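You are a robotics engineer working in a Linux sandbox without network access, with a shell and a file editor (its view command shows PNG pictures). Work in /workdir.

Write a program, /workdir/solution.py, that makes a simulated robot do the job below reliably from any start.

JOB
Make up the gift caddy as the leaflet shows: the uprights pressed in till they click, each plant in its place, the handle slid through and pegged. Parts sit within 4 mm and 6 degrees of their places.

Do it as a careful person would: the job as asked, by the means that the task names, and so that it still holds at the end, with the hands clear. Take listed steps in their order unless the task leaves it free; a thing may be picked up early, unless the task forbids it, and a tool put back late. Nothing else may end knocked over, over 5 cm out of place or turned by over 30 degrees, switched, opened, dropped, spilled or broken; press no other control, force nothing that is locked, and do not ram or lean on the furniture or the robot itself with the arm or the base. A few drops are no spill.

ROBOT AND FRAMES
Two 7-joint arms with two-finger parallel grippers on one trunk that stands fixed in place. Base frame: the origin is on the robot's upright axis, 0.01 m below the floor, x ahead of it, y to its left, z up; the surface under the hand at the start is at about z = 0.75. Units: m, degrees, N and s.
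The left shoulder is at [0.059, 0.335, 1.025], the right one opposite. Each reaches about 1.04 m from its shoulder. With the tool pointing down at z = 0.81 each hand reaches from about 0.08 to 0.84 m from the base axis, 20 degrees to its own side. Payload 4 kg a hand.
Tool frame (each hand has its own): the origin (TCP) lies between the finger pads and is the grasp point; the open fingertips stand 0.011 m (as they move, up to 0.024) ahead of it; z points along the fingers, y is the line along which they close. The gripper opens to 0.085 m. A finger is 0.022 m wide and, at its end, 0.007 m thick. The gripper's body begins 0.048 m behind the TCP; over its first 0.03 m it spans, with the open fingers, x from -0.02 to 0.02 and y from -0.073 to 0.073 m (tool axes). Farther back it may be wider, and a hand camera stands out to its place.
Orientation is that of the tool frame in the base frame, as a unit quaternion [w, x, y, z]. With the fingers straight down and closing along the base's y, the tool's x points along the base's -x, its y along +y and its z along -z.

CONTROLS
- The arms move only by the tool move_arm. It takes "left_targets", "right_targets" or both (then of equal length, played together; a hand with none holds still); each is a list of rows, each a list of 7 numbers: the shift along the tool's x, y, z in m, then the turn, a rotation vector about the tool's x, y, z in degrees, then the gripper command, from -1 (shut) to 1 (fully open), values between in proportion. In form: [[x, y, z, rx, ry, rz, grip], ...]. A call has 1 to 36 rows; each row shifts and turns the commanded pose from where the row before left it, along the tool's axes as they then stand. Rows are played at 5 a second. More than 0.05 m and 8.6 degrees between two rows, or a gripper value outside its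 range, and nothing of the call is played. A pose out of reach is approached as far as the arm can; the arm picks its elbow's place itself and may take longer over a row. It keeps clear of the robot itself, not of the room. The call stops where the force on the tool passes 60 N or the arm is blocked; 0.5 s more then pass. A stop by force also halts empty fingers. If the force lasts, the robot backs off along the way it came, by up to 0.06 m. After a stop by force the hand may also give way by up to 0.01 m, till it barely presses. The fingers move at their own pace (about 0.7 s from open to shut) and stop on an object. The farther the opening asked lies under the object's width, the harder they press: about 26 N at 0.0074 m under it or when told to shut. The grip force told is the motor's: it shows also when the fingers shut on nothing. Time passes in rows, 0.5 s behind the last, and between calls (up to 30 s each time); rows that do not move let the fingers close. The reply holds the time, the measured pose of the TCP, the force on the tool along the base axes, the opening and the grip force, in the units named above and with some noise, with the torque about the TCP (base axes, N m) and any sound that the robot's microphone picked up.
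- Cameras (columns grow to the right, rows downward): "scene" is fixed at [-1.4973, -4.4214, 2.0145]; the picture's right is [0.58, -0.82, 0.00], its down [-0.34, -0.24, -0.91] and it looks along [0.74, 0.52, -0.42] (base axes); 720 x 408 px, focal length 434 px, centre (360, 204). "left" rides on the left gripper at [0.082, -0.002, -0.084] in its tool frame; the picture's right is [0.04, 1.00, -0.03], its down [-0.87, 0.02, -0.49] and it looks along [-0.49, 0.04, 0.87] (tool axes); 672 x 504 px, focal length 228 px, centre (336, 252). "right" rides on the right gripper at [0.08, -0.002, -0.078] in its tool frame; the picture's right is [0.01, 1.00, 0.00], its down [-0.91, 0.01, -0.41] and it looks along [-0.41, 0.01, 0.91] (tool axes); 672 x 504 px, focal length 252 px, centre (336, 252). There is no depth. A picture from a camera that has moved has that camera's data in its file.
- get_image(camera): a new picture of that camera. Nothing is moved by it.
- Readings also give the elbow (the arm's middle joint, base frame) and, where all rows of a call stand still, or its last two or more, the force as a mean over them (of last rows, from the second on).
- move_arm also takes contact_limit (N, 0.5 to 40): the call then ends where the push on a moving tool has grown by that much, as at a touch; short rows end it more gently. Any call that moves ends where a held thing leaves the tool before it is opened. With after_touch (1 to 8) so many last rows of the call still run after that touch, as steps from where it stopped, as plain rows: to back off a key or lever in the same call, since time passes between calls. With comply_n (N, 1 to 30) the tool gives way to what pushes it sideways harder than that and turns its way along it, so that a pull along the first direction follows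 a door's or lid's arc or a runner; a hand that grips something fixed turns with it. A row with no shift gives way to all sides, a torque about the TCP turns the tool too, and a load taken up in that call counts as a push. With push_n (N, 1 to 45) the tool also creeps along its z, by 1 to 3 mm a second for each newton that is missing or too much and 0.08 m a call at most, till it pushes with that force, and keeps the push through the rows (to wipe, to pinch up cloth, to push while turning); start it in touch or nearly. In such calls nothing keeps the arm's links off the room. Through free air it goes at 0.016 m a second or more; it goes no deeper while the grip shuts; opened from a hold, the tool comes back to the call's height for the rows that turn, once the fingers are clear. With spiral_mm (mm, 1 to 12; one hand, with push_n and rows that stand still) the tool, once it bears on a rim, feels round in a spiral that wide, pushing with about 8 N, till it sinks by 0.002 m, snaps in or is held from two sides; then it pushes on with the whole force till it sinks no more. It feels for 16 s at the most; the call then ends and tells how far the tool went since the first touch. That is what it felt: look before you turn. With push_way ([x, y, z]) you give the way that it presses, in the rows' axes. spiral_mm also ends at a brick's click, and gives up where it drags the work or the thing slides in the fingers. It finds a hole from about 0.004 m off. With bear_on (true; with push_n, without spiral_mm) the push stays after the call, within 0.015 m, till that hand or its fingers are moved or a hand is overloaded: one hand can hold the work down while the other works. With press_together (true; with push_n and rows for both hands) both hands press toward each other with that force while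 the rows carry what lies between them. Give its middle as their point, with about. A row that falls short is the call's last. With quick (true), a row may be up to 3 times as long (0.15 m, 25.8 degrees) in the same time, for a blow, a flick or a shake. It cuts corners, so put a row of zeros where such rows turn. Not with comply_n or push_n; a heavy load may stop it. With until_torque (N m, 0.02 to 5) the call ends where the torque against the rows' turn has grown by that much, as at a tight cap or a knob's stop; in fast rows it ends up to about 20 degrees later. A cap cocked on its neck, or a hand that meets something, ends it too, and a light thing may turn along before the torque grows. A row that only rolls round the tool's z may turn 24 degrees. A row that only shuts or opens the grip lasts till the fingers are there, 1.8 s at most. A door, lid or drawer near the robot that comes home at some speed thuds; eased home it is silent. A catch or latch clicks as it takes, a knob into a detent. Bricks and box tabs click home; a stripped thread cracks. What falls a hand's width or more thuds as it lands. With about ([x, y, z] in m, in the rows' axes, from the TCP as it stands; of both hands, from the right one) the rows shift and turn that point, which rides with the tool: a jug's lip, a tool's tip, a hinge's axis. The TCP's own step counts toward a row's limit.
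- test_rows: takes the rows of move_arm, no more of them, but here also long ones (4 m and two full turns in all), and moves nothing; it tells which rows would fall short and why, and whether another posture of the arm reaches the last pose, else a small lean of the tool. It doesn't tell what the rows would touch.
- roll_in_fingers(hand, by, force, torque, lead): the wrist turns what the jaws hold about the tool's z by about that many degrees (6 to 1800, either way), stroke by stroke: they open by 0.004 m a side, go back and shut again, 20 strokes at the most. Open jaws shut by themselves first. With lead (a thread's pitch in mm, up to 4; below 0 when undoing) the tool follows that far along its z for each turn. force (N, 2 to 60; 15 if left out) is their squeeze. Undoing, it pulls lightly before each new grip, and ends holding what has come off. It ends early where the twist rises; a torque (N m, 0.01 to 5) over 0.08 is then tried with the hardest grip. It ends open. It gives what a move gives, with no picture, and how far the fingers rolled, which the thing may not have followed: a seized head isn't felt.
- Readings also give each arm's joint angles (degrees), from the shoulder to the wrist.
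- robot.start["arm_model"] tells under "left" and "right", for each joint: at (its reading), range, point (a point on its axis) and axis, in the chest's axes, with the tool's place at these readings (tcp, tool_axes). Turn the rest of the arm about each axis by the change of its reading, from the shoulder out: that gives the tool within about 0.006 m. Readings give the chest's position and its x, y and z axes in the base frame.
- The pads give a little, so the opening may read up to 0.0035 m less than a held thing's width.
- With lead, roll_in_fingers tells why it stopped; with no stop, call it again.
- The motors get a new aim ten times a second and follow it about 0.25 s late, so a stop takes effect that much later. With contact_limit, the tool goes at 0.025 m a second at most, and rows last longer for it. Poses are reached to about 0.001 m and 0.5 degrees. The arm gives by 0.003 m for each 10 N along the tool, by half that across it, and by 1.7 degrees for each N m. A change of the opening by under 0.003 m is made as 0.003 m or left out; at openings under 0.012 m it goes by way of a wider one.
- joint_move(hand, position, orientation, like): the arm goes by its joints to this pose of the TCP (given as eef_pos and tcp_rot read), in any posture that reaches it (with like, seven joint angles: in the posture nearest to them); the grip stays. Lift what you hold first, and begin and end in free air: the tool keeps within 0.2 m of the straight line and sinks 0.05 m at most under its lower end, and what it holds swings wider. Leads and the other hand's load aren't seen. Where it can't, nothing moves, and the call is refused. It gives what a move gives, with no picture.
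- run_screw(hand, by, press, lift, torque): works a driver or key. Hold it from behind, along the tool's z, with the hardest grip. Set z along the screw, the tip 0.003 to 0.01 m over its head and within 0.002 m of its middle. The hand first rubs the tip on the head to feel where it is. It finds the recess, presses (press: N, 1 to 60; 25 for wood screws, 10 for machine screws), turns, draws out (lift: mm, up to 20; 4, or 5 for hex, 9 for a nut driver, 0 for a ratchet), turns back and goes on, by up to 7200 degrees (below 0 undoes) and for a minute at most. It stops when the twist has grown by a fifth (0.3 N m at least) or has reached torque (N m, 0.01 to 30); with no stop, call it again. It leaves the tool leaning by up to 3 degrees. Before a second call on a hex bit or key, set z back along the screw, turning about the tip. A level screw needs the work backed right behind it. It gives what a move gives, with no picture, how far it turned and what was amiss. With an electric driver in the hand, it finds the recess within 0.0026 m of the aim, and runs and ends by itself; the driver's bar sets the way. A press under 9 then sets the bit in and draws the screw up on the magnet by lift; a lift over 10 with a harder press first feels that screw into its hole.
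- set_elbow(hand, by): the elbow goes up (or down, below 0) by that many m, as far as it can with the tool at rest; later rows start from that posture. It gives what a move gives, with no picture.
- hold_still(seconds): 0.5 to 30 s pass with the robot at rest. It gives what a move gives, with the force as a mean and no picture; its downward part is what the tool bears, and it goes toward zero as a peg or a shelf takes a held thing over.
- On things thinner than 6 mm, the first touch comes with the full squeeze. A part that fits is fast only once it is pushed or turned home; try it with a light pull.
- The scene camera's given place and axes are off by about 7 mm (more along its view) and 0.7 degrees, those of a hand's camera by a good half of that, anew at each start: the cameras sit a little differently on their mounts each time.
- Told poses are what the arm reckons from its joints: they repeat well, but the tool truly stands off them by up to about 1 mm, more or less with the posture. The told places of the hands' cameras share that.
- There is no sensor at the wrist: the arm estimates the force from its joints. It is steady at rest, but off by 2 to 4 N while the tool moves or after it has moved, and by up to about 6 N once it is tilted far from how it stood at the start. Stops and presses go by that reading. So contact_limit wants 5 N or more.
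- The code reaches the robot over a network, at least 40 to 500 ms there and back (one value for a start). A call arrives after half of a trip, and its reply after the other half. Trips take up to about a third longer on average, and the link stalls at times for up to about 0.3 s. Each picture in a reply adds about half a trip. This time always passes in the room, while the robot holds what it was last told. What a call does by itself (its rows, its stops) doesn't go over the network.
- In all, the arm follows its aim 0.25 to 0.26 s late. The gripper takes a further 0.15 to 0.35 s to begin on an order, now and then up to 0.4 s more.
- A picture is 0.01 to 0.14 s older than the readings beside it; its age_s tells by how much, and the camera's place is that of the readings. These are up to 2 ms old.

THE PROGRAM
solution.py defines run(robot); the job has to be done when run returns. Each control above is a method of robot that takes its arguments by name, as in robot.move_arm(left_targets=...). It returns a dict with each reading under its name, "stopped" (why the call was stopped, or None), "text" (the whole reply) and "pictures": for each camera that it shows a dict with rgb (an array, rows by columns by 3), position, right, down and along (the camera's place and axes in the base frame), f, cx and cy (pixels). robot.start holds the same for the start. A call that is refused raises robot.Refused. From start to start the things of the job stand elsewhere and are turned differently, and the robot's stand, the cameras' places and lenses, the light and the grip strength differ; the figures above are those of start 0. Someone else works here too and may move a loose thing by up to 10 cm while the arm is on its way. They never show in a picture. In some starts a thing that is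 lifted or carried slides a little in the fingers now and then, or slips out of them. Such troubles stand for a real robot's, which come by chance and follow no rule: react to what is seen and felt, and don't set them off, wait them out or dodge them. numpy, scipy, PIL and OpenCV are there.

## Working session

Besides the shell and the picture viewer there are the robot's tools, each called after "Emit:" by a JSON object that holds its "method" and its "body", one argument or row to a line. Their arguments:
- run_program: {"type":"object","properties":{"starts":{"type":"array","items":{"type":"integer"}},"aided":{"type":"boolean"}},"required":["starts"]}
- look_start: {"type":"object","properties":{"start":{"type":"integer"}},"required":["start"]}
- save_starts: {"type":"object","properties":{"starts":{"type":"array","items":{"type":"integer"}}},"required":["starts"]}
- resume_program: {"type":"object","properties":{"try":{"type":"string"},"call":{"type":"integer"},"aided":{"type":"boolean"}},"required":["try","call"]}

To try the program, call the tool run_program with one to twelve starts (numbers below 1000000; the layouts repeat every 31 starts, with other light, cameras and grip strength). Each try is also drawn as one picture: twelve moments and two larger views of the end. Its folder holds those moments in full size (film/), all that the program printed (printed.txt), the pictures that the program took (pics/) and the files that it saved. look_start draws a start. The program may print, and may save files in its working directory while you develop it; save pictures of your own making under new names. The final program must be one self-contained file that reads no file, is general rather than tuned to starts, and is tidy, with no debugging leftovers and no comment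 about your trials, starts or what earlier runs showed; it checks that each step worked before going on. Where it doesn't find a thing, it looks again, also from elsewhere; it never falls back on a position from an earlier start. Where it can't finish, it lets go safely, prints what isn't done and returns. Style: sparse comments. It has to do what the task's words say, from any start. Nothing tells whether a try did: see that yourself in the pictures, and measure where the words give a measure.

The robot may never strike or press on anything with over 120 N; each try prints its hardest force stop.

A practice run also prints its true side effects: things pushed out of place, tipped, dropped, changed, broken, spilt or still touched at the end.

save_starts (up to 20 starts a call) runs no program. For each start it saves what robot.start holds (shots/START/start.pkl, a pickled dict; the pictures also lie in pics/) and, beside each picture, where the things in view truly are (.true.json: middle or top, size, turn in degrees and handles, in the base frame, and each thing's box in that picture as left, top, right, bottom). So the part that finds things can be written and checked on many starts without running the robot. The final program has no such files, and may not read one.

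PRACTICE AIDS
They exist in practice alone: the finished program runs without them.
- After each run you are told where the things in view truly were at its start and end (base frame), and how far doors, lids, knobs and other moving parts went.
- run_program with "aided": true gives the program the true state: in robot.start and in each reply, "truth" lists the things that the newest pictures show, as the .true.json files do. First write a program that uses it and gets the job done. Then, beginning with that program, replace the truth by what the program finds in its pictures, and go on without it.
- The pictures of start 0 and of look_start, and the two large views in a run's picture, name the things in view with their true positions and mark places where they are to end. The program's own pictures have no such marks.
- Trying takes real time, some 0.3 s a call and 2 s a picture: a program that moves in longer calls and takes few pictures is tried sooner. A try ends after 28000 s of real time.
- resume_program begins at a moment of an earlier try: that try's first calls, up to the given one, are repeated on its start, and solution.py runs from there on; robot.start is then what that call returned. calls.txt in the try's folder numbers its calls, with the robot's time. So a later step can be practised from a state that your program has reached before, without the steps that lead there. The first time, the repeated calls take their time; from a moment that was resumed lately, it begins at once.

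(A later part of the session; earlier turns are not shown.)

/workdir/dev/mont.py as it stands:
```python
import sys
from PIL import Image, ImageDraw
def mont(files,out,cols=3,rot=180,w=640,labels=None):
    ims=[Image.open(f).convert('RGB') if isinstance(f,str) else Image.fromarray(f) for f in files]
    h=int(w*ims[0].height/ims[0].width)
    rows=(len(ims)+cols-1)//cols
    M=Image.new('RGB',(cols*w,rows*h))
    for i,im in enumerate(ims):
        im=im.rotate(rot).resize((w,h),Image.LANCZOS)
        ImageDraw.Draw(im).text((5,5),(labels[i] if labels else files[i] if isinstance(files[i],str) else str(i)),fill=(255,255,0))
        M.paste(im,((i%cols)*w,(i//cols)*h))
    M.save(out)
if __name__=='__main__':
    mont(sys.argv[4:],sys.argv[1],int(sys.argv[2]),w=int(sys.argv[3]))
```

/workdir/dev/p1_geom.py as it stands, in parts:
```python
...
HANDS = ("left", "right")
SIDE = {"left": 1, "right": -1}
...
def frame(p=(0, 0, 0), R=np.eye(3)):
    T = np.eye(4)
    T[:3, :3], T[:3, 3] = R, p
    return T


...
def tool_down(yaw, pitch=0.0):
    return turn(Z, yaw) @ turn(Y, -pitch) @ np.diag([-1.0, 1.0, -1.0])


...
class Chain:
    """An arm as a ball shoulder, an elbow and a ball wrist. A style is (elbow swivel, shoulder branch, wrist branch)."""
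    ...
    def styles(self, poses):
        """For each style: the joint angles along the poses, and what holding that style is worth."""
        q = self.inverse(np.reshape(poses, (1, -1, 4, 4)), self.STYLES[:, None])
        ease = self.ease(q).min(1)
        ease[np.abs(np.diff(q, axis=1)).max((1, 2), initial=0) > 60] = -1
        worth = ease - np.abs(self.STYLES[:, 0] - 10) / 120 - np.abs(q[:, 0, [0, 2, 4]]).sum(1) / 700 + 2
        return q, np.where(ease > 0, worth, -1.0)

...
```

```bash
cd /workdir && python dev/mont.py pics/m.png 4 480 runs/012_start0/pics/0[1-7]*_*.png && cat runs/012_start0/printed.txt | head -40; cat dev/tab.txt | tail -n +150 | grep -v cam | cut -c1-100; python - <<'E'
import pickle
d=pickle.load(open('runs/012_start0/survey.pkl','rb'))
for t in d['truth']: print(t)
E
```

```text
l None w 2.6 [25.  1.  1.] [-92  24 -52  74  19  90  93] [ 2  1  4 -1 -1 -1  2] dq 80 t 4.5 err 0.3 0.38
r None w 2.8 [25.  1.  1.] [ -1  24 -54  81  31  77 122] [ 1  1  1 -1  0  0  0] dq 26 t 2.0 err 0.5 0.33
r None w 2.4 [40.  1.  1.] [ -80   27 -122  115   50   64  118] [ 4  2  5 -1  3  0  0] dq 75 t 4.6 err 0.2 0.18
r None w 2.9 [10.  1.  1.] [ 20  38 -14  44  13 100  72] [-1  0  0  1  0  0  0] dq 103 t 5.9 err 0.6 0.21
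r None w 3.0 [10.  1.  1.] [  3  38 -14  44  10  93 -13] [ 0  0  2  1 -1 -1  1] dq 84 t 5.6 err 0.5 0.33
r None w 2.6 [10.  1.  1.] [-22  44 -12  32   9 105   5] [ 0  0  1  0 -1  0  1] dq 26 t 2.4 err 0.7 0.33
r None w 2.5 [10.  1.  1.] [-34  45 -12  32   1 106 -74] [0 0 0 0 0 0 0] dq 80 t 5.4 err 0.5 0.19
r None w 2.4 [-20.   1.   1.] [  -1   21   47   81  -22   80 -121] [ 0 -2 -1  1  2 -1  0] dq 59 t 4.0 err 0.7 0.18
r None w 2.6 [25.  1.  1.] [-92  24 -51  74  19  90  93] [ 3  1  4 -1 -1  0  1] dq 216 t 12.1 err 0.5 0.27
l None w 2.4 [-35.   1.   1.] [  54   24   84   92  -32   79 -133] [ 4 -3  3  2  3 -1 -1] dq 229 t 12.3 err 0.5 0.19
l None w 2.4 [40.  1. -1.] [ -34   27 -103  107 -123  -75  -82] [ 2 -2  6 -1 -1  4  2] dq 184 t 10.4 err 0.9 0.29
l None w 2.9 [10.  1.  1.] [ 34  34 -15  56  16  86 128] [0 0 0 1 0 0 0] dq 208 t 12.2 err 0.7 0.07
l None w -1.0 [-35.   1.   1.] [ 41  52  38  19 -19 115  82] [ 0 -3 -6  4  6 -2  0] dq 48 t 3.6 err 0.8 0.12
l None w 2.8 [10.  1.  1.] [ 13  42 -13  36  11  97 -20] [ 1 -1  4  1 -2 -1  1] dq 101 t 6.4 err 0.8 0.37
l None w 2.9 [10.  1.  1.] [-18  35 -14  50   3  96 -88] [0 0 0 0 0 0 1] dq 68 t 4.7 err 0.4 0.24
l None w 2.6 [25.  1.  1.] [-92  24 -52  74  19  90  93] [ 2  1  3 -2  0  0  1] dq 182 t 10.4 err 0.3 0.36
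   handle peg [0.607, -0.373, 0.754] [0.017, 0.017, 0.046] -66.0 0 [0.731, 0.777]
   handle upright [0.711, -0.396, 0.835] [0.013, 0.059, 0.199] 89.0 0 [0.736, 0.935]
   handle upright [0.713, -0.327, 0.835] [0.013, 0.059, 0.199] 89.0 0 [0.736, 0.935]
   mini cyclamen [0.494, 0.12, 0.794] [0.059, 0.058, 0.124] 71.0 0 [0.731, 0.856]
   mini cyclamen [0.69, 0.057, 0.794] [0.059, 0.058, 0.124] -81.0 0 [0.731, 0.856]
   mini heather [0.598, 0.111, 0.802] [0.059, 0.058, 0.141] 154.0 0 [0.731, 0.873]
   mini heather [0.633, 0.321, 0.802] [0.059, 0.058, 0.141] 177.0 0 [0.731, 0.873]
   mini heather [0.686, 0.151, 0.805] [0.059, 0.058, 0.147] 75.0 0 [0.731, 0.878]
   mini heather [0.719, 0.262, 0.805] [0.059, 0.058, 0.147] 178.0 0 [0.731, 0.878]
   plant caddy [0.655, -0.126, 0.753] [0.271, 0.174, 0.042] 94.0 0 [0.731, 0.774]
== start 10 [0.5202, 0.1577, 1.0108] [0.3031, -0.5764, 1.0915]
   handle bar [0.552, -0.156, 0.757] [0.328, 0.017, 0.021] -87.0 0 [0.747, 0.768]
   handle peg [0.717, -0.382, 0.77] [0.017, 0.017, 0.046] -146.0 0 [0.747, 0.792]
   handle peg [0.776, -0.388, 0.77] [0.017, 0.017, 0.046] 88.0 0 [0.747, 0.792]
   handle upright [0.631, -0.441, 0.851] [0.013, 0.06, 0.2] 88.0 0 [0.751, 0.951]
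   handle upright [0.634, -0.372, 0.851] [0.013, 0.06, 0.2] 88.0 0 [0.751, 0.951]
   mini cyclamen [0.649, 0.057, 0.809] [0.06, 0.058, 0.125] -143.0 0 [0.747, 0.872]
   mini cyclamen [0.882, 0.236, 0.809] [0.06, 0.058, 0.125] -84.0 0 [0.747, 0.872]
   mini heather [0.483, 0.123, 0.818] [0.06, 0.059, 0.142] 136.0 0 [0.747, 0.889]
   mini heather [0.546, 0.281, 0.821] [0.06, 0.058, 0.148] 6.0 0 [0.747, 0.894]
   mini heather [0.666, 0.195, 0.821] [0.06, 0.058, 0.148] 105.0 0 [0.747, 0.894]
   mini heather [0.729, 0.332, 0.818] [0.06, 0.059, 0.142] -112.0 0 [0.747, 0.889]
   plant caddy [0.687, -0.124, 0.768] [0.273, 0.175, 0.043] -84.0 0 [0.747, 0.789]
== start 11 [0.5402, 0.058, 1.1042] [0.4789, -0.4046, 1.0434]
   handle bar [0.42, -0.145, 0.758] [0.314, 0.016, 0.02] -99.0 0 [0.747, 0.768]
   handle peg [0.363, -0.453, 0.769] [0.016, 0.016, 0.044] -39.0 0 [0.747, 0.791]
   handle peg [0.75, -0.523, 0.769] [0.016, 0.016, 0.044] -46.0 0 [0.747, 0.791]
   handle upright [0.481, -0.496, 0.847] [0.012, 0.057, 0.191] 107.0 0 [0.751, 0.943]
   handle upright [0.5, -0.559, 0.847] [0.012, 0.057, 0.191] 107.0 0 [0.751, 0.943]
   mini cyclamen [0.531, 0.058, 0.807] [0.057, 0.056, 0.12] 64.0 0 [0.747, 0.867]
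   mini cyclamen [0.688, -0.088, 0.807] [0.057, 0.056, 0.12] -56.0 0 [0.747, 0.867]
   mini heather [0.4, -0.372, 0.815] [0.057, 0.056, 0.136] -10.0 0 [0.747, 0.883]
   mini heather [0.617, -0.036, 0.815] [0.057, 0.056, 0.136] -129.0 0 [0.747, 0.883]
   mini heather [0.657, 0.13, 0.818] [0.057, 0.056, 0.141] -7.0 0 [0.747, 0.889]
   mini heather [0.687, 0.012, 0.818] [0.057, 0.056, 0.141] 117.0 0 [0.747, 0.889]
   parts holder [0.503, -0.569, 0.761] [0.204, 0.092, 0.026] -73.0 0 [0.747, 0.774]
   plant caddy [0.553, -0.307, 0.768] [0.261, 0.167, 0.041] -84.0 0 [0.747, 0.788]
== start 12 [0.4518, 0.0855, 1.0296] [0.4419, -0.3164, 1.0591]
   handle bar [0.391, -0.203, 0.749] [0.288, 0.015, 0.019] -98.0 0 [0.739, 0.758]
   handle peg [0.519, -0.452, 0.759] [0.015, 0.015, 0.04] 75.0 0 [0.739, 0.78]
   handle peg [0.658, -0.539, 0.759] [0.015, 0.015, 0.04] 24.0 0 [0.739, 0.78]
   handle upright [0.413, -0.551, 0.831] [0.011, 0.052, 0.176] 82.0 0 [0.743, 0.919]
   handle upright [0.422, -0.491, 0.831] [0.011, 0.052, 0.176] 80.0 0 [0.743, 0.919]
   mini cyclamen [0.474, 0.079, 0.794] [0.052, 0.051, 0.11] -13.0 0 [0.739, 0.849]
   mini cyclamen [0.567, -0.008, 0.794] [0.052, 0.051, 0.11] -99.0 0 [0.739, 0.849]
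   mini heather [0.423, 0.207, 0.804] [0.052, 0.051, 0.13] -117.0 0 [0.739, 0.869]
   mini heather [0.564, -0.122, 0.804] [0.052, 0.051, 0.13] -41.0 0 [0.739, 0.869]
   mini heather [0.698, -0.072, 0.802] [0.052, 0.052, 0.125] 160.0 0 [0.739, 0.864]
   mini heather [0.763, -0.011, 0.802] [0.052, 0.052, 0.125] -8.0 0 [0.739, 0.864]
   parts holder [0.412, -0.561, 0.752] [0.187, 0.084, 0.024] -98.0 0 [0.739, 0.764]
   plant caddy [0.561, -0.303, 0.758] [0.239, 0.153, 0.037] 15.0 0 [0.739, 0.777]
== start 13 [0.3725, 0.0486, 1.057] [0.4691, -0.2749, 1.0104]
   handle bar [0.368, -0.243, 0.758] [0.314, 0.016, 0.02] -94.0 0 [0.748, 0.768]
   handle peg [0.419, -0.488, 0.77] [0.016, 0.016, 0.044] -62.0 0 [0.748, 0.792]
   handle peg [0.548, -0.712, 0.77] [0.016, 0.016, 0.044] -66.0 0 [0.748, 0.792]
   handle upright [0.57, -0.566, 0.848] [0.012, 0.057, 0.192] 89.0 0 [0.752, 0.943]
   handle upright [0.571, -0.5, 0.848] [0.012, 0.057, 0.192] 89.0 0 [0.752, 0.943]
   leaflet [0.863, -0.244, 0.875] [0.404, 0.185, 0.255] -92.0 0 [0.748, 1.003]
   mini cyclamen [0.463, 0.082, 0.808] [0.057, 0.056, 0.12] -38.0 0 [0.748, 0.867]
   mini cyclamen [0.463, 0.226, 0.808] [0.057, 0.056, 0.12] 142.0 0 [0.748, 0.867]
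   mini heather [0.442, -0.003, 0.816] [0.057, 0.056, 0.136] -78.0 0 [0.748, 0.884]
   mini heather [0.542, 0.085, 0.816] [0.057, 0.056, 0.136] 164.0 0 [0.748, 0.884]
   mini heather [0.569, 0.238, 0.818] [0.057, 0.056, 0.142] -118.0 0 [0.748, 0.889]
   mini heather [0.657, 0.052, 0.818] [0.057, 0.056, 0.142] 130.0 0 [0.748, 0.889]
   parts holder [0.57, -0.577, 0.761] [0.204, 0.092, 0.027] -91.0 0 [0.748, 0.774]
   plant caddy [0.536, -0.241, 0.768] [0.261, 0.167, 0.041] -113.0 0 [0.748, 0.788]
== start 14 [0.4493, 0.0936, 1.0625] [0.4166, -0.3484, 1.0724]
   handle bar [0.502, -0.123, 0.753] [0.295, 0.015, 0.019] 90.0 0 [0.743, 0.762]
   handle peg [0.511, -0.38, 0.764] [0.015, 0.015, 0.041] -97.0 0 [0.743, 0.784]
   handle upright [0.623, -0.516, 0.837] [0.011, 0.054, 0.18] 91.0 0 [0.747, 0.927]
   handle upright [0.624, -0.578, 0.837] [0.011, 0.054, 0.18] 91.0 0 [0.747, 0.927]
   mini cyclamen [0.547, 0.05, 0.799] [0.054, 0.052, 0.112] -85.0 0 [0.743, 0.856]
   mini cyclamen [0.708, 0.156, 0.799] [0.054, 0.052, 0.112] -114.0 0 [0.743, 0.856]
   mini heather [0.561, -0.072, 0.807] [0.054, 0.053, 0.127] -100.0 0 [0.743, 0.871]
   mini heather [0.582, 0.154, 0.807] [0.054, 0.053, 0.127] 102.0 0 [0.743, 0.871]
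   mini heather [0.759, 0.058, 0.81] [0.054, 0.052, 0.133] -121.0 0 [0.743, 0.876]
   mini heather [0.783, -0.054, 0.81] [0.054, 0.052, 0.133] -23.0 0 [0.743, 0.876]
   parts holder [0.624, -0.588, 0.756] [0.191, 0.086, 0.025] -89.0 0 [0.743, 0.768]
   plant caddy [0.691, -0.283, 0.762] [0.245, 0.157, 0.038] -72.0 0 [0.743, 0.782]
== start 15 [0.4685, 0.2746, 1.0876] [0.4202, -0.1874, 1.0854]
   handle bar [0.526, -0.179, 0.752] [0.297, 0.015, 0.019] 91.0 0 [0.742, 0.761]
   handle peg [0.663, -0.517, 0.763] [0.015, 0.015, 0.041] 124.0 0 [0.742, 0.784]
   handle peg [0.788, -0.127, 0.763] [0.015, 0.015, 0.041] -40.0 0 [0.742, 0.784]
   handle upright [0.713, -0.379, 0.836] [0.012, 0.054, 0.181] 73.0 0 [0.746, 0.927]
   handle upright [0.732, -0.319, 0.836] [0.012, 0.054, 0.181] 73.0 0 [0.746, 0.927]
   mini cyclamen [0.522, 0.277, 0.799] [0.054, 0.053, 0.113] -122.0 0 [0.742, 0.855]
   mini cyclamen [0.682, 0.334, 0.799] [0.054, 0.053, 0.113] 121.0 0 [0.742, 0.855]
   mini heather [0.544, 0.08, 0.806] [0.054, 0.053, 0.128] 176.0 0 [0.742, 0.87]
   mini heather [0.548, 0.374, 0.809] [0.054, 0.053, 0.134] -88.0 0 [0.742, 0.876]
   mini heather [0.593, 0.237, 0.806] [0.054, 0.053, 0.128] 89.0 0 [0.742, 0.87]
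   mini heather [0.699, 0.135, 0.809] [0.054, 0.053, 0.134] -141.0 0 [0.742, 0.876]
   plant caddy [0.659, -0.093, 0.761] [0.247, 0.158, 0.039] -102.0 0 [0.742, 0.781]
== start 16 [0.499, 0.2151, 0.9948] [0.4717, -0.2718, 1.0102]
   handle bar [0.463, -0.217, 0.746] [0.322, 0.017, 0.021] 78.0 0 [0.736, 0.757]
   handle peg [0.405, -0.434, 0.758] [0.017, 0.017, 0.045] -89.0 0 [0.736, 0.781]
   handle peg [0.748, -0.285, 0.758] [0.017, 0.017, 0.045] -43.0 0 [0.736, 0.781]
   handle upright [0.564, -0.386, 0.838] [0.013, 0.059, 0.197] 67.0 0 [0.74, 0.937]
   handle upright [0.591, -0.323, 0.838] [0.013, 0.059, 0.197] 67.0 0 [0.74, 0.937]
   mini cyclamen [0.563, 0.268, 0.797] [0.059, 0.057, 0.123] 51.0 0 [0.736, 0.859]
   mini cyclamen [0.822, 0.11, 0.797] [0.059, 0.057, 0.123] 165.0 0 [0.736, 0.859]
   mini heather [0.465, 0.287, 0.805] [0.059, 0.058, 0.14] 156.0 0 [0.736, 0.875]
   mini heather [0.488, -0.004, 0.805] [0.059, 0.058, 0.14] -93.0 0 [0.736, 0.875]
   mini heather [0.619, 0.092, 0.808] [0.059, 0.057, 0.145] -138.0 0 [0.736, 0.881]
   mini heather [0.721, 0.253, 0.808] [0.059, 0.057, 0.145] 37.0 0 [0.736, 0.881]
   parts holder [0.56, -0.395, 0.749] [0.209, 0.094, 0.027] -113.0 0 [0.736, 0.763]
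   plant caddy [0.634, -0.137, 0.757] [0.268, 0.172, 0.042] -102.0 0 [0.736, 0.778]
== start 17 [0.5101, 0.1878, 1.0496] [0.49, -0.2351, 0.9963]
   handle bar [0.447, -0.195, 0.74] [0.303, 0.016, 0.02] -90.0 0 [0.73, 0.75]
   handle peg [0.548, -0.415, 0.751] [0.016, 0.016, 0.042] -66.0 0 [0.73, 0.773]
   handle peg [0.644, -0.54, 0.751] [0.016, 0.016, 0.042] 154.0 0 [0.73, 0.773]
   handle upright [0.694, -0.412, 0.827] [0.012, 0.055, 0.185] 82.0 0 [0.734, 0.919]
   handle upright [0.703, -0.349, 0.827] [0.012, 0.055, 0.185] 82.0 0 [0.734, 0.919]
   mini cyclamen [0.472, 0.192, 0.788] [0.055, 0.054, 0.116] 92.0 0 [0.73, 0.846]
   mini cyclamen [0.709, 0.07, 0.788] [0.055, 0.054, 0.116] -52.0 0 [0.73, 0.846]
   mini heather [0.537, 0.266, 0.796] [0.055, 0.054, 0.131] -154.0 0 [0.73, 0.861]
   mini heather [0.553, 0.119, 0.796] [0.055, 0.054, 0.131] -79.0 0 [0.73, 0.861]
   mini heather [0.583, 0.025, 0.799] [0.055, 0.054, 0.137] 138.0 0 [0.73, 0.867]
   mini heather [0.77, 0.221, 0.799] [0.055, 0.054, 0.137] 45.0 0 [0.73, 0.867]
   parts holder [0.693, -0.422, 0.743] [0.197, 0.089, 0.026] -98.0 0 [0.73, 0.756]
   plant caddy [0.639, -0.117, 0.75] [0.252, 0.161, 0.039] 3.0 0 [0.73, 0.77]
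== start 18 [0.5352, 0.0941, 1.01] [0.5169, -0.389, 0.9949]
   handle bar [0.429, -0.223, 0.742] [0.295, 0.015, 0.019] 91.0 0 [0.732, 0.752]
   handle peg [0.442, -0.401, 0.753] [0.015, 0.015, 0.041] -160.0 0 [0.732, 0.774]
   handle peg [0.665, -0.605, 0.753] [0.015, 0.015, 0.041] 41.0 0 [0.732, 0.774]
   handle upright [0.531, -0.46, 0.826] [0.011, 0.054, 0.18] -95.0 0 [0.736, 0.916]
   handle upright [0.533, -0.398, 0.826] [0.011, 0.054, 0.18] 88.0 0 [0.736, 0.916]
   leaflet [0.876, -0.205, 0.863] [0.412, 0.189, 0.26] -101.0 0 [0.732, 0.993]
   mini cyclamen [0.498, 0.221, 0.789] [0.054, 0.052, 0.112] 86.0 0 [0.732, 0.845]
   mini cyclamen [0.608, 0.275, 0.789] [0.054, 0.052, 0.112] 71.0 0 [0.732, 0.845]
   mini heather [0.461, -0.005, 0.796] [0.054, 0.053, 0.128] -107.0 0 [0.732, 0.86]
   mini heather [0.563, -0.002, 0.799] [0.054, 0.052, 0.133] 60.0 0 [0.732, 0.865]
   mini heather [0.619, 0.06, 0.796] [0.054, 0.053, 0.128] -5.0 0 [0.732, 0.86]
   mini heather [0.678, 0.143, 0.799] [0.054, 0.052, 0.133] -118.0 0 [0.732, 0.865]
   parts holder [0.531, -0.47, 0.745] [0.192, 0.086, 0.025] -92.0 0 [0.732, 0.757]
   plant caddy [0.613, -0.173, 0.752] [0.245, 0.157, 0.038] -78.0 0 [0.732, 0.771]
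== start 19 [0.484, 0.2482, 1.0597] [0.4137, -0.2014, 1.0862]
   handle bar [0.554, -0.16, 0.742] [0.298, 0.015, 0.019] -85.0 0 [0.732, 0.752]
   handle peg [0.528, -0.419, 0.753] [0.015, 0.015, 0.042] -29.0 0 [0.732, 0.774]
   handle peg [0.551, -0.575, 0.753] [0.015, 0.015, 0.042] 65.0 0 [0.732, 0.774]
   handle upright [0.719, -0.366, 0.827] [0.012, 0.054, 0.182] 133.0 0 [0.736, 0.918]
   handle upright [0.762, -0.412, 0.827] [0.012, 0.054, 0.182] 133.0 0 [0.736, 0.918]
   mini cyclamen [0.632, 0.303, 0.789] [0.054, 0.053, 0.114] 100.0 0 [0.732, 0.846]
   mini cyclamen [0.656, 0.076, 0.789] [0.054, 0.053, 0.114] 29.0 0 [0.732, 0.846]
   mini heather [0.509, 0.278, 0.797] [0.054, 0.053, 0.129] 169.0 0 [0.732, 0.861]
   mini heather [0.569, 0.117, 0.8] [0.054, 0.053, 0.134] 158.0 0 [0.732, 0.867]
   mini heather [0.583, 0.202, 0.8] [0.054, 0.053, 0.134] 147.0 0 [0.732, 0.867]
   mini heather [0.714, 0.243, 0.797] [0.054, 0.053, 0.129] -90.0 0 [0.732, 0.861]
   plant caddy [0.725, -0.132, 0.752] [0.248, 0.159, 0.039] 115.0 0 [0.732, 0.771]
{'name': 'plant caddy', 'centre': [0.673, -0.03, 0.771], 'size': [0.265, 0.17, 0.041], 'yaw': 96.0, 'tilt': 0, 'foot_top_z': [0.75, 0.791]}
{'name': 'mini heather', 'centre': [0.742, 0.311, 0.822], 'size': [0.058, 0.057, 0.144], 'yaw': 46.0, 'tilt': 0, 'foot_top_z': [0.75, 0.894]}
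{'name': 'mini cyclamen', 'centre': [0.424, 0.185, 0.811], 'size': [0.058, 0.057, 0.122], 'yaw': -143.0, 'tilt': 0, 'foot_top_z': [0.75, 0.871]}
{'name': 'mini heather', 'centre': [0.659, 0.146, 0.819], 'size': [0.058, 0.057, 0.138], 'yaw': 153.0, 'tilt': 0, 'foot_top_z': [0.75, 0.888]}
{'name': 'mini heather', 'centre': [0.671, 0.461, 0.819], 'size': [0.058, 0.057, 0.138], 'yaw': -86.0, 'tilt': 0, 'foot_top_z': [0.75, 0.888]}
{'name': 'mini cyclamen', 'centre': [0.532, 0.06, 0.811], 'size': [0.058, 0.057, 0.122], 'yaw': 18.0, 'tilt': 0, 'foot_top_z': [0.75, 0.871]}
{'name': 'mini heather', 'centre': [0.499, 0.13, 0.822], 'size': [0.058, 0.057, 0.144], 'yaw': 113.0, 'tilt': 0, 'foot_top_z': [0.75, 0.894]}
{'name': 'handle peg', 'centre': [0.45, -0.329, 0.772], 'size': [0.017, 0.017, 0.045], 'yaw': -77.0, 'tilt': 0, 'foot_top_z': [0.75, 0.794]}
{'name': 'handle peg', 'centre': [0.806, -0.195, 0.772], 'size': [0.017, 0.017, 0.045], 'yaw': 1.0, 'tilt': 0, 'foot_top_z': [0.75, 0.794]}
{'name': 'handle bar', 'centre': [0.445, -0.108, 0.76], 'size': [0.319, 0.017, 0.021], 'yaw': -83.0, 'tilt': 0, 'foot_top_z': [0.75, 0.771]}
{'name': 'handle upright', 'centre': [0.621, -0.217, 0.851], 'size': [0.012, 0.058, 0.195], 'yaw': 102.0, 'tilt': 0, 'foot_top_z': [0.754, 0.949]}
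{'name': 'handle upright', 'centre': [0.635, -0.283, 0.851], 'size': [0.012, 0.058, 0.195], 'yaw': 102.0, 'tilt': 0, 'foot_top_z': [0.754, 0.949]}
{'name': 'parts holder', 'centre': [0.637, -0.293, 0.763], 'size': [0.207, 0.093, 0.027], 'yaw': -78.0, 'tilt': 0, 'foot_top_z': [0.75, 0.777]}
{'name': 'baby pumpkin', 'centre': [0.507, 0.74, 0.769], 'size': [0.054, 0.055, 0.038], 'yaw': 117.0, 'tilt': 0, 'foot_top_z': [0.75, 0.788]}
{'name': 'split slat', 'centre': [0.688, -0.695, 0.777], 'size': [0.229, 0.008, 0.046], 'yaw': -138.0, 'tilt': 0, 'foot_top_z': [0.754, 0.8]}
{'name': 'slat holder', 'centre': [0.688, -0.695, 0.759], 'size': [0.249, 0.048, 0.017], 'yaw': -138.0, 'tilt': 0, 'foot_top_z': [0.75, 0.767]}
{'name': 'card punnet right front ear', 'centre': [0.468, 0.922, 0.751], 'handles': [[0.473, 0.903, 0.751]], 'moves': 'turns', 'axis': [-1.0, -0.04, 0.0], 'pivot': [0.465, 0.945, 0.751], 'now': 0.0, 'shut_open': [90.0, 0.0]}
{'name': 'corner cap', 'centre': [0.55, -0.953, 0.866], 'size': [0.033, 0.033, 0.018], 'yaw': -88.0, 'tilt': 0, 'foot_top_z': [0.857, 0.875]}
{'name': 'leaflet', 'centre': [0.928, 0.04, 0.889], 'size': [0.439, 0.201, 0.277], 'yaw': -93.0, 'tilt': 0, 'foot_top_z': [0.75, 1.027]}
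```

View /workdir/pics/m.png

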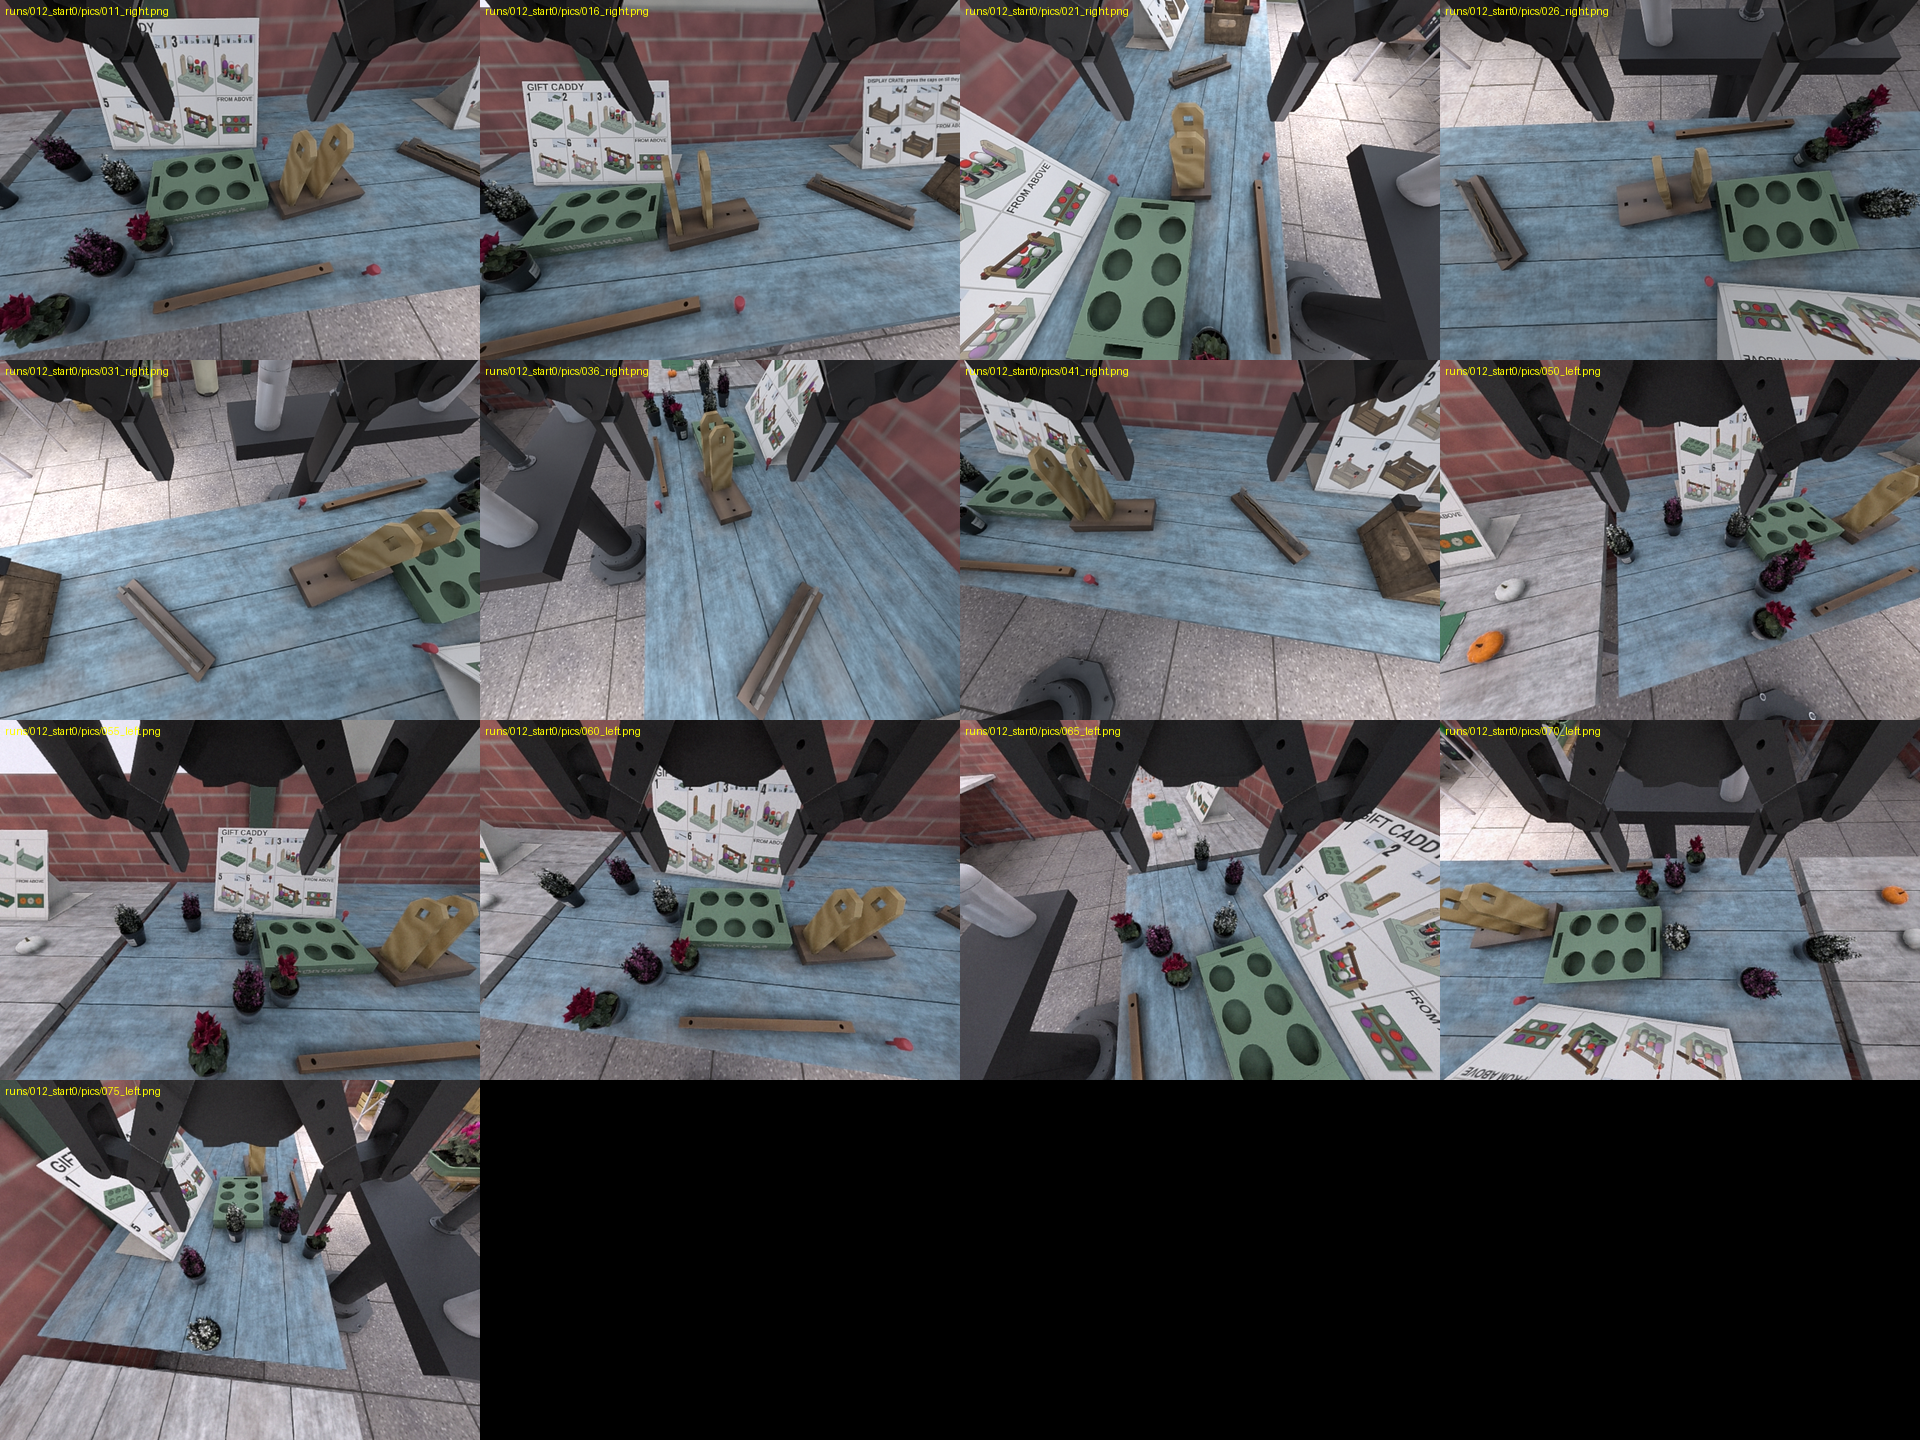

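View /workdir/runs/012_start0/film.png

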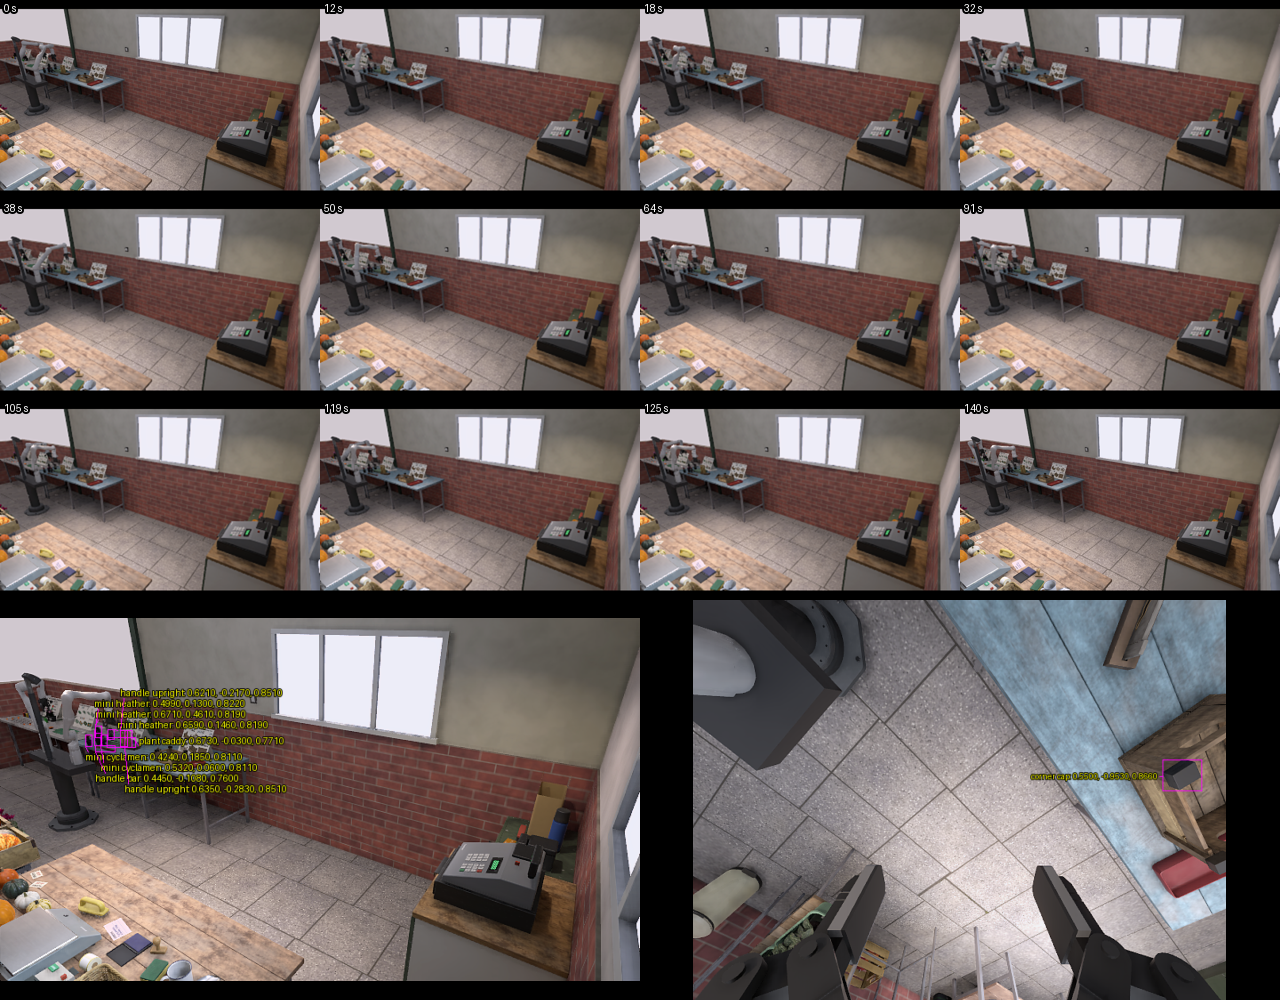

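```bash
cd /workdir && cat > dev/t1.py <<'E'
exec(open('dev/p1_geom.py').read())
S={'right':[(0.50,-0.10,1.08,-5,14),(0.45,-0.30,1.08,-20,30),(0.58,-0.12,1.09,-80,5),(0.65,-0.25,1.10,180,-6),(0.62,-0.52,1.10,170,0),(0.58,-0.60,1.09,80,8),(0.46,-0.56,1.08,15,10)],
   'left':[(0.47,0.36,1.08,-35,12),(0.60,0.42,1.09,275,5),(0.65,0.18,1.10,180,-6),(0.56,0.06,1.08,80,2),(0.45,0.12,1.08,15,28),(0.52,-0.02,1.08,5,10)]}
for h in HANDS:
    c=Chain(SIDE[h],np.array([0.059,0.333*SIDE[h],1.025]))
    for x,y,z,yaw,pitch in S[h]+[(0.28,0.72*SIDE[h],1.10,130*SIDE[h],0)]:
        q,w=c.styles(frame((x,y,z),tool_down(yaw,pitch)));k=np.argmax(w)
        print(h,(x,y,z,yaw,pitch),'%.2f'%w[k],c.STYLES[k],np.round(q[k,0]).astype(int))
E
python dev/t1.py
```

```text
left (0.47, 0.36, 1.08, -35, 12) 2.38 [-35.   1.   1.] [  49   24   86   93  -36   82 -105]
left (0.6, 0.42, 1.09, 275, 5) 2.95 [10.  1.  1.] [-18  35 -15  50   3  96 -88]
left (0.65, 0.18, 1.1, 180, -6) 2.95 [10.  1.  1.] [ 11  41 -13  38  10  96 -19]
left (0.56, 0.06, 1.08, 80, 2) 2.93 [10.  1.  1.] [ 24  39 -13  45  10  98  66]
left (0.45, 0.12, 1.08, 15, 28) 2.52 [40.  1.  1.] [-16  28 -90  99  56  85  83]
left (0.52, -0.02, 1.08, 5, 10) 2.91 [10.  1.  1.] [ 34  34 -15  56  16  86 128]
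left (0.28, 0.72, 1.1, 130, 0) 2.64 [25.  1.  1.] [-92  24 -52  74  19  90  93]
right (0.5, -0.1, 1.08, -5, 14) 2.75 [25.  1.  1.] [ -1  24 -54  81  31  77 122]
right (0.45, -0.3, 1.08, -20, 30) 2.42 [40. -1.  1.] [114 -27  64 113  54  75  97]
right (0.58, -0.12, 1.09, -80, 5) 2.93 [10.  1.  1.] [ 20  38 -14  44  13 100  72]
right (0.65, -0.25, 1.1, 180, -6) 2.96 [10.  1.  1.] [  3  38 -14  44  10  93 -13]
right (0.62, -0.52, 1.1, 170, 0) 2.62 [10.  1.  1.] [-22  44 -12  32   9 105   5]
right (0.58, -0.6, 1.09, 80, 8) 2.53 [10.  1.  1.] [-34  45 -12  32   1 106 -74]
right (0.46, -0.56, 1.08, 15, 10) 2.46 [-35.   1.   1.] [   9   28   70   82  -36   85 -104]
right (0.28, -0.72, 1.1, -130, 0) 2.64 [25.  1.  1.] [-92  24 -52  74  19  90  93]
```

```bash
cd /workdir && python - <<'E'
s=open('dev/e6.py').read()
a=s.index("SURVEY="); b=s.index("def run")
s=s[:a]+"""SURVEY={'right':[(0.46,-0.26,1.08,-20,24),(0.50,-0.10,1.08,-5,14),(0.58,-0.12,1.09,-80,5),(0.65,-0.25,1.10,180,-6),(0.62,-0.52,1.10,170,0),(0.58,-0.60,1.09,80,8),(0.46,-0.56,1.08,20,10)],
   'left':[(0.47,0.36,1.08,-40,12),(0.60,0.42,1.09,275,5),(0.65,0.18,1.10,180,-6),(0.56,0.06,1.08,80,2),(0.52,-0.02,1.08,5,10),(0.45,0.12,1.08,15,26)]}
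"""+s[b:]
s=s.replace("130*SIDE","240*SIDE")
open('dev/e6.py','w').write(s)
E
cat dev/p1_geom.py dev/p3_arm.py dev/e6.py > solution.py
```

```text
(no output)
```

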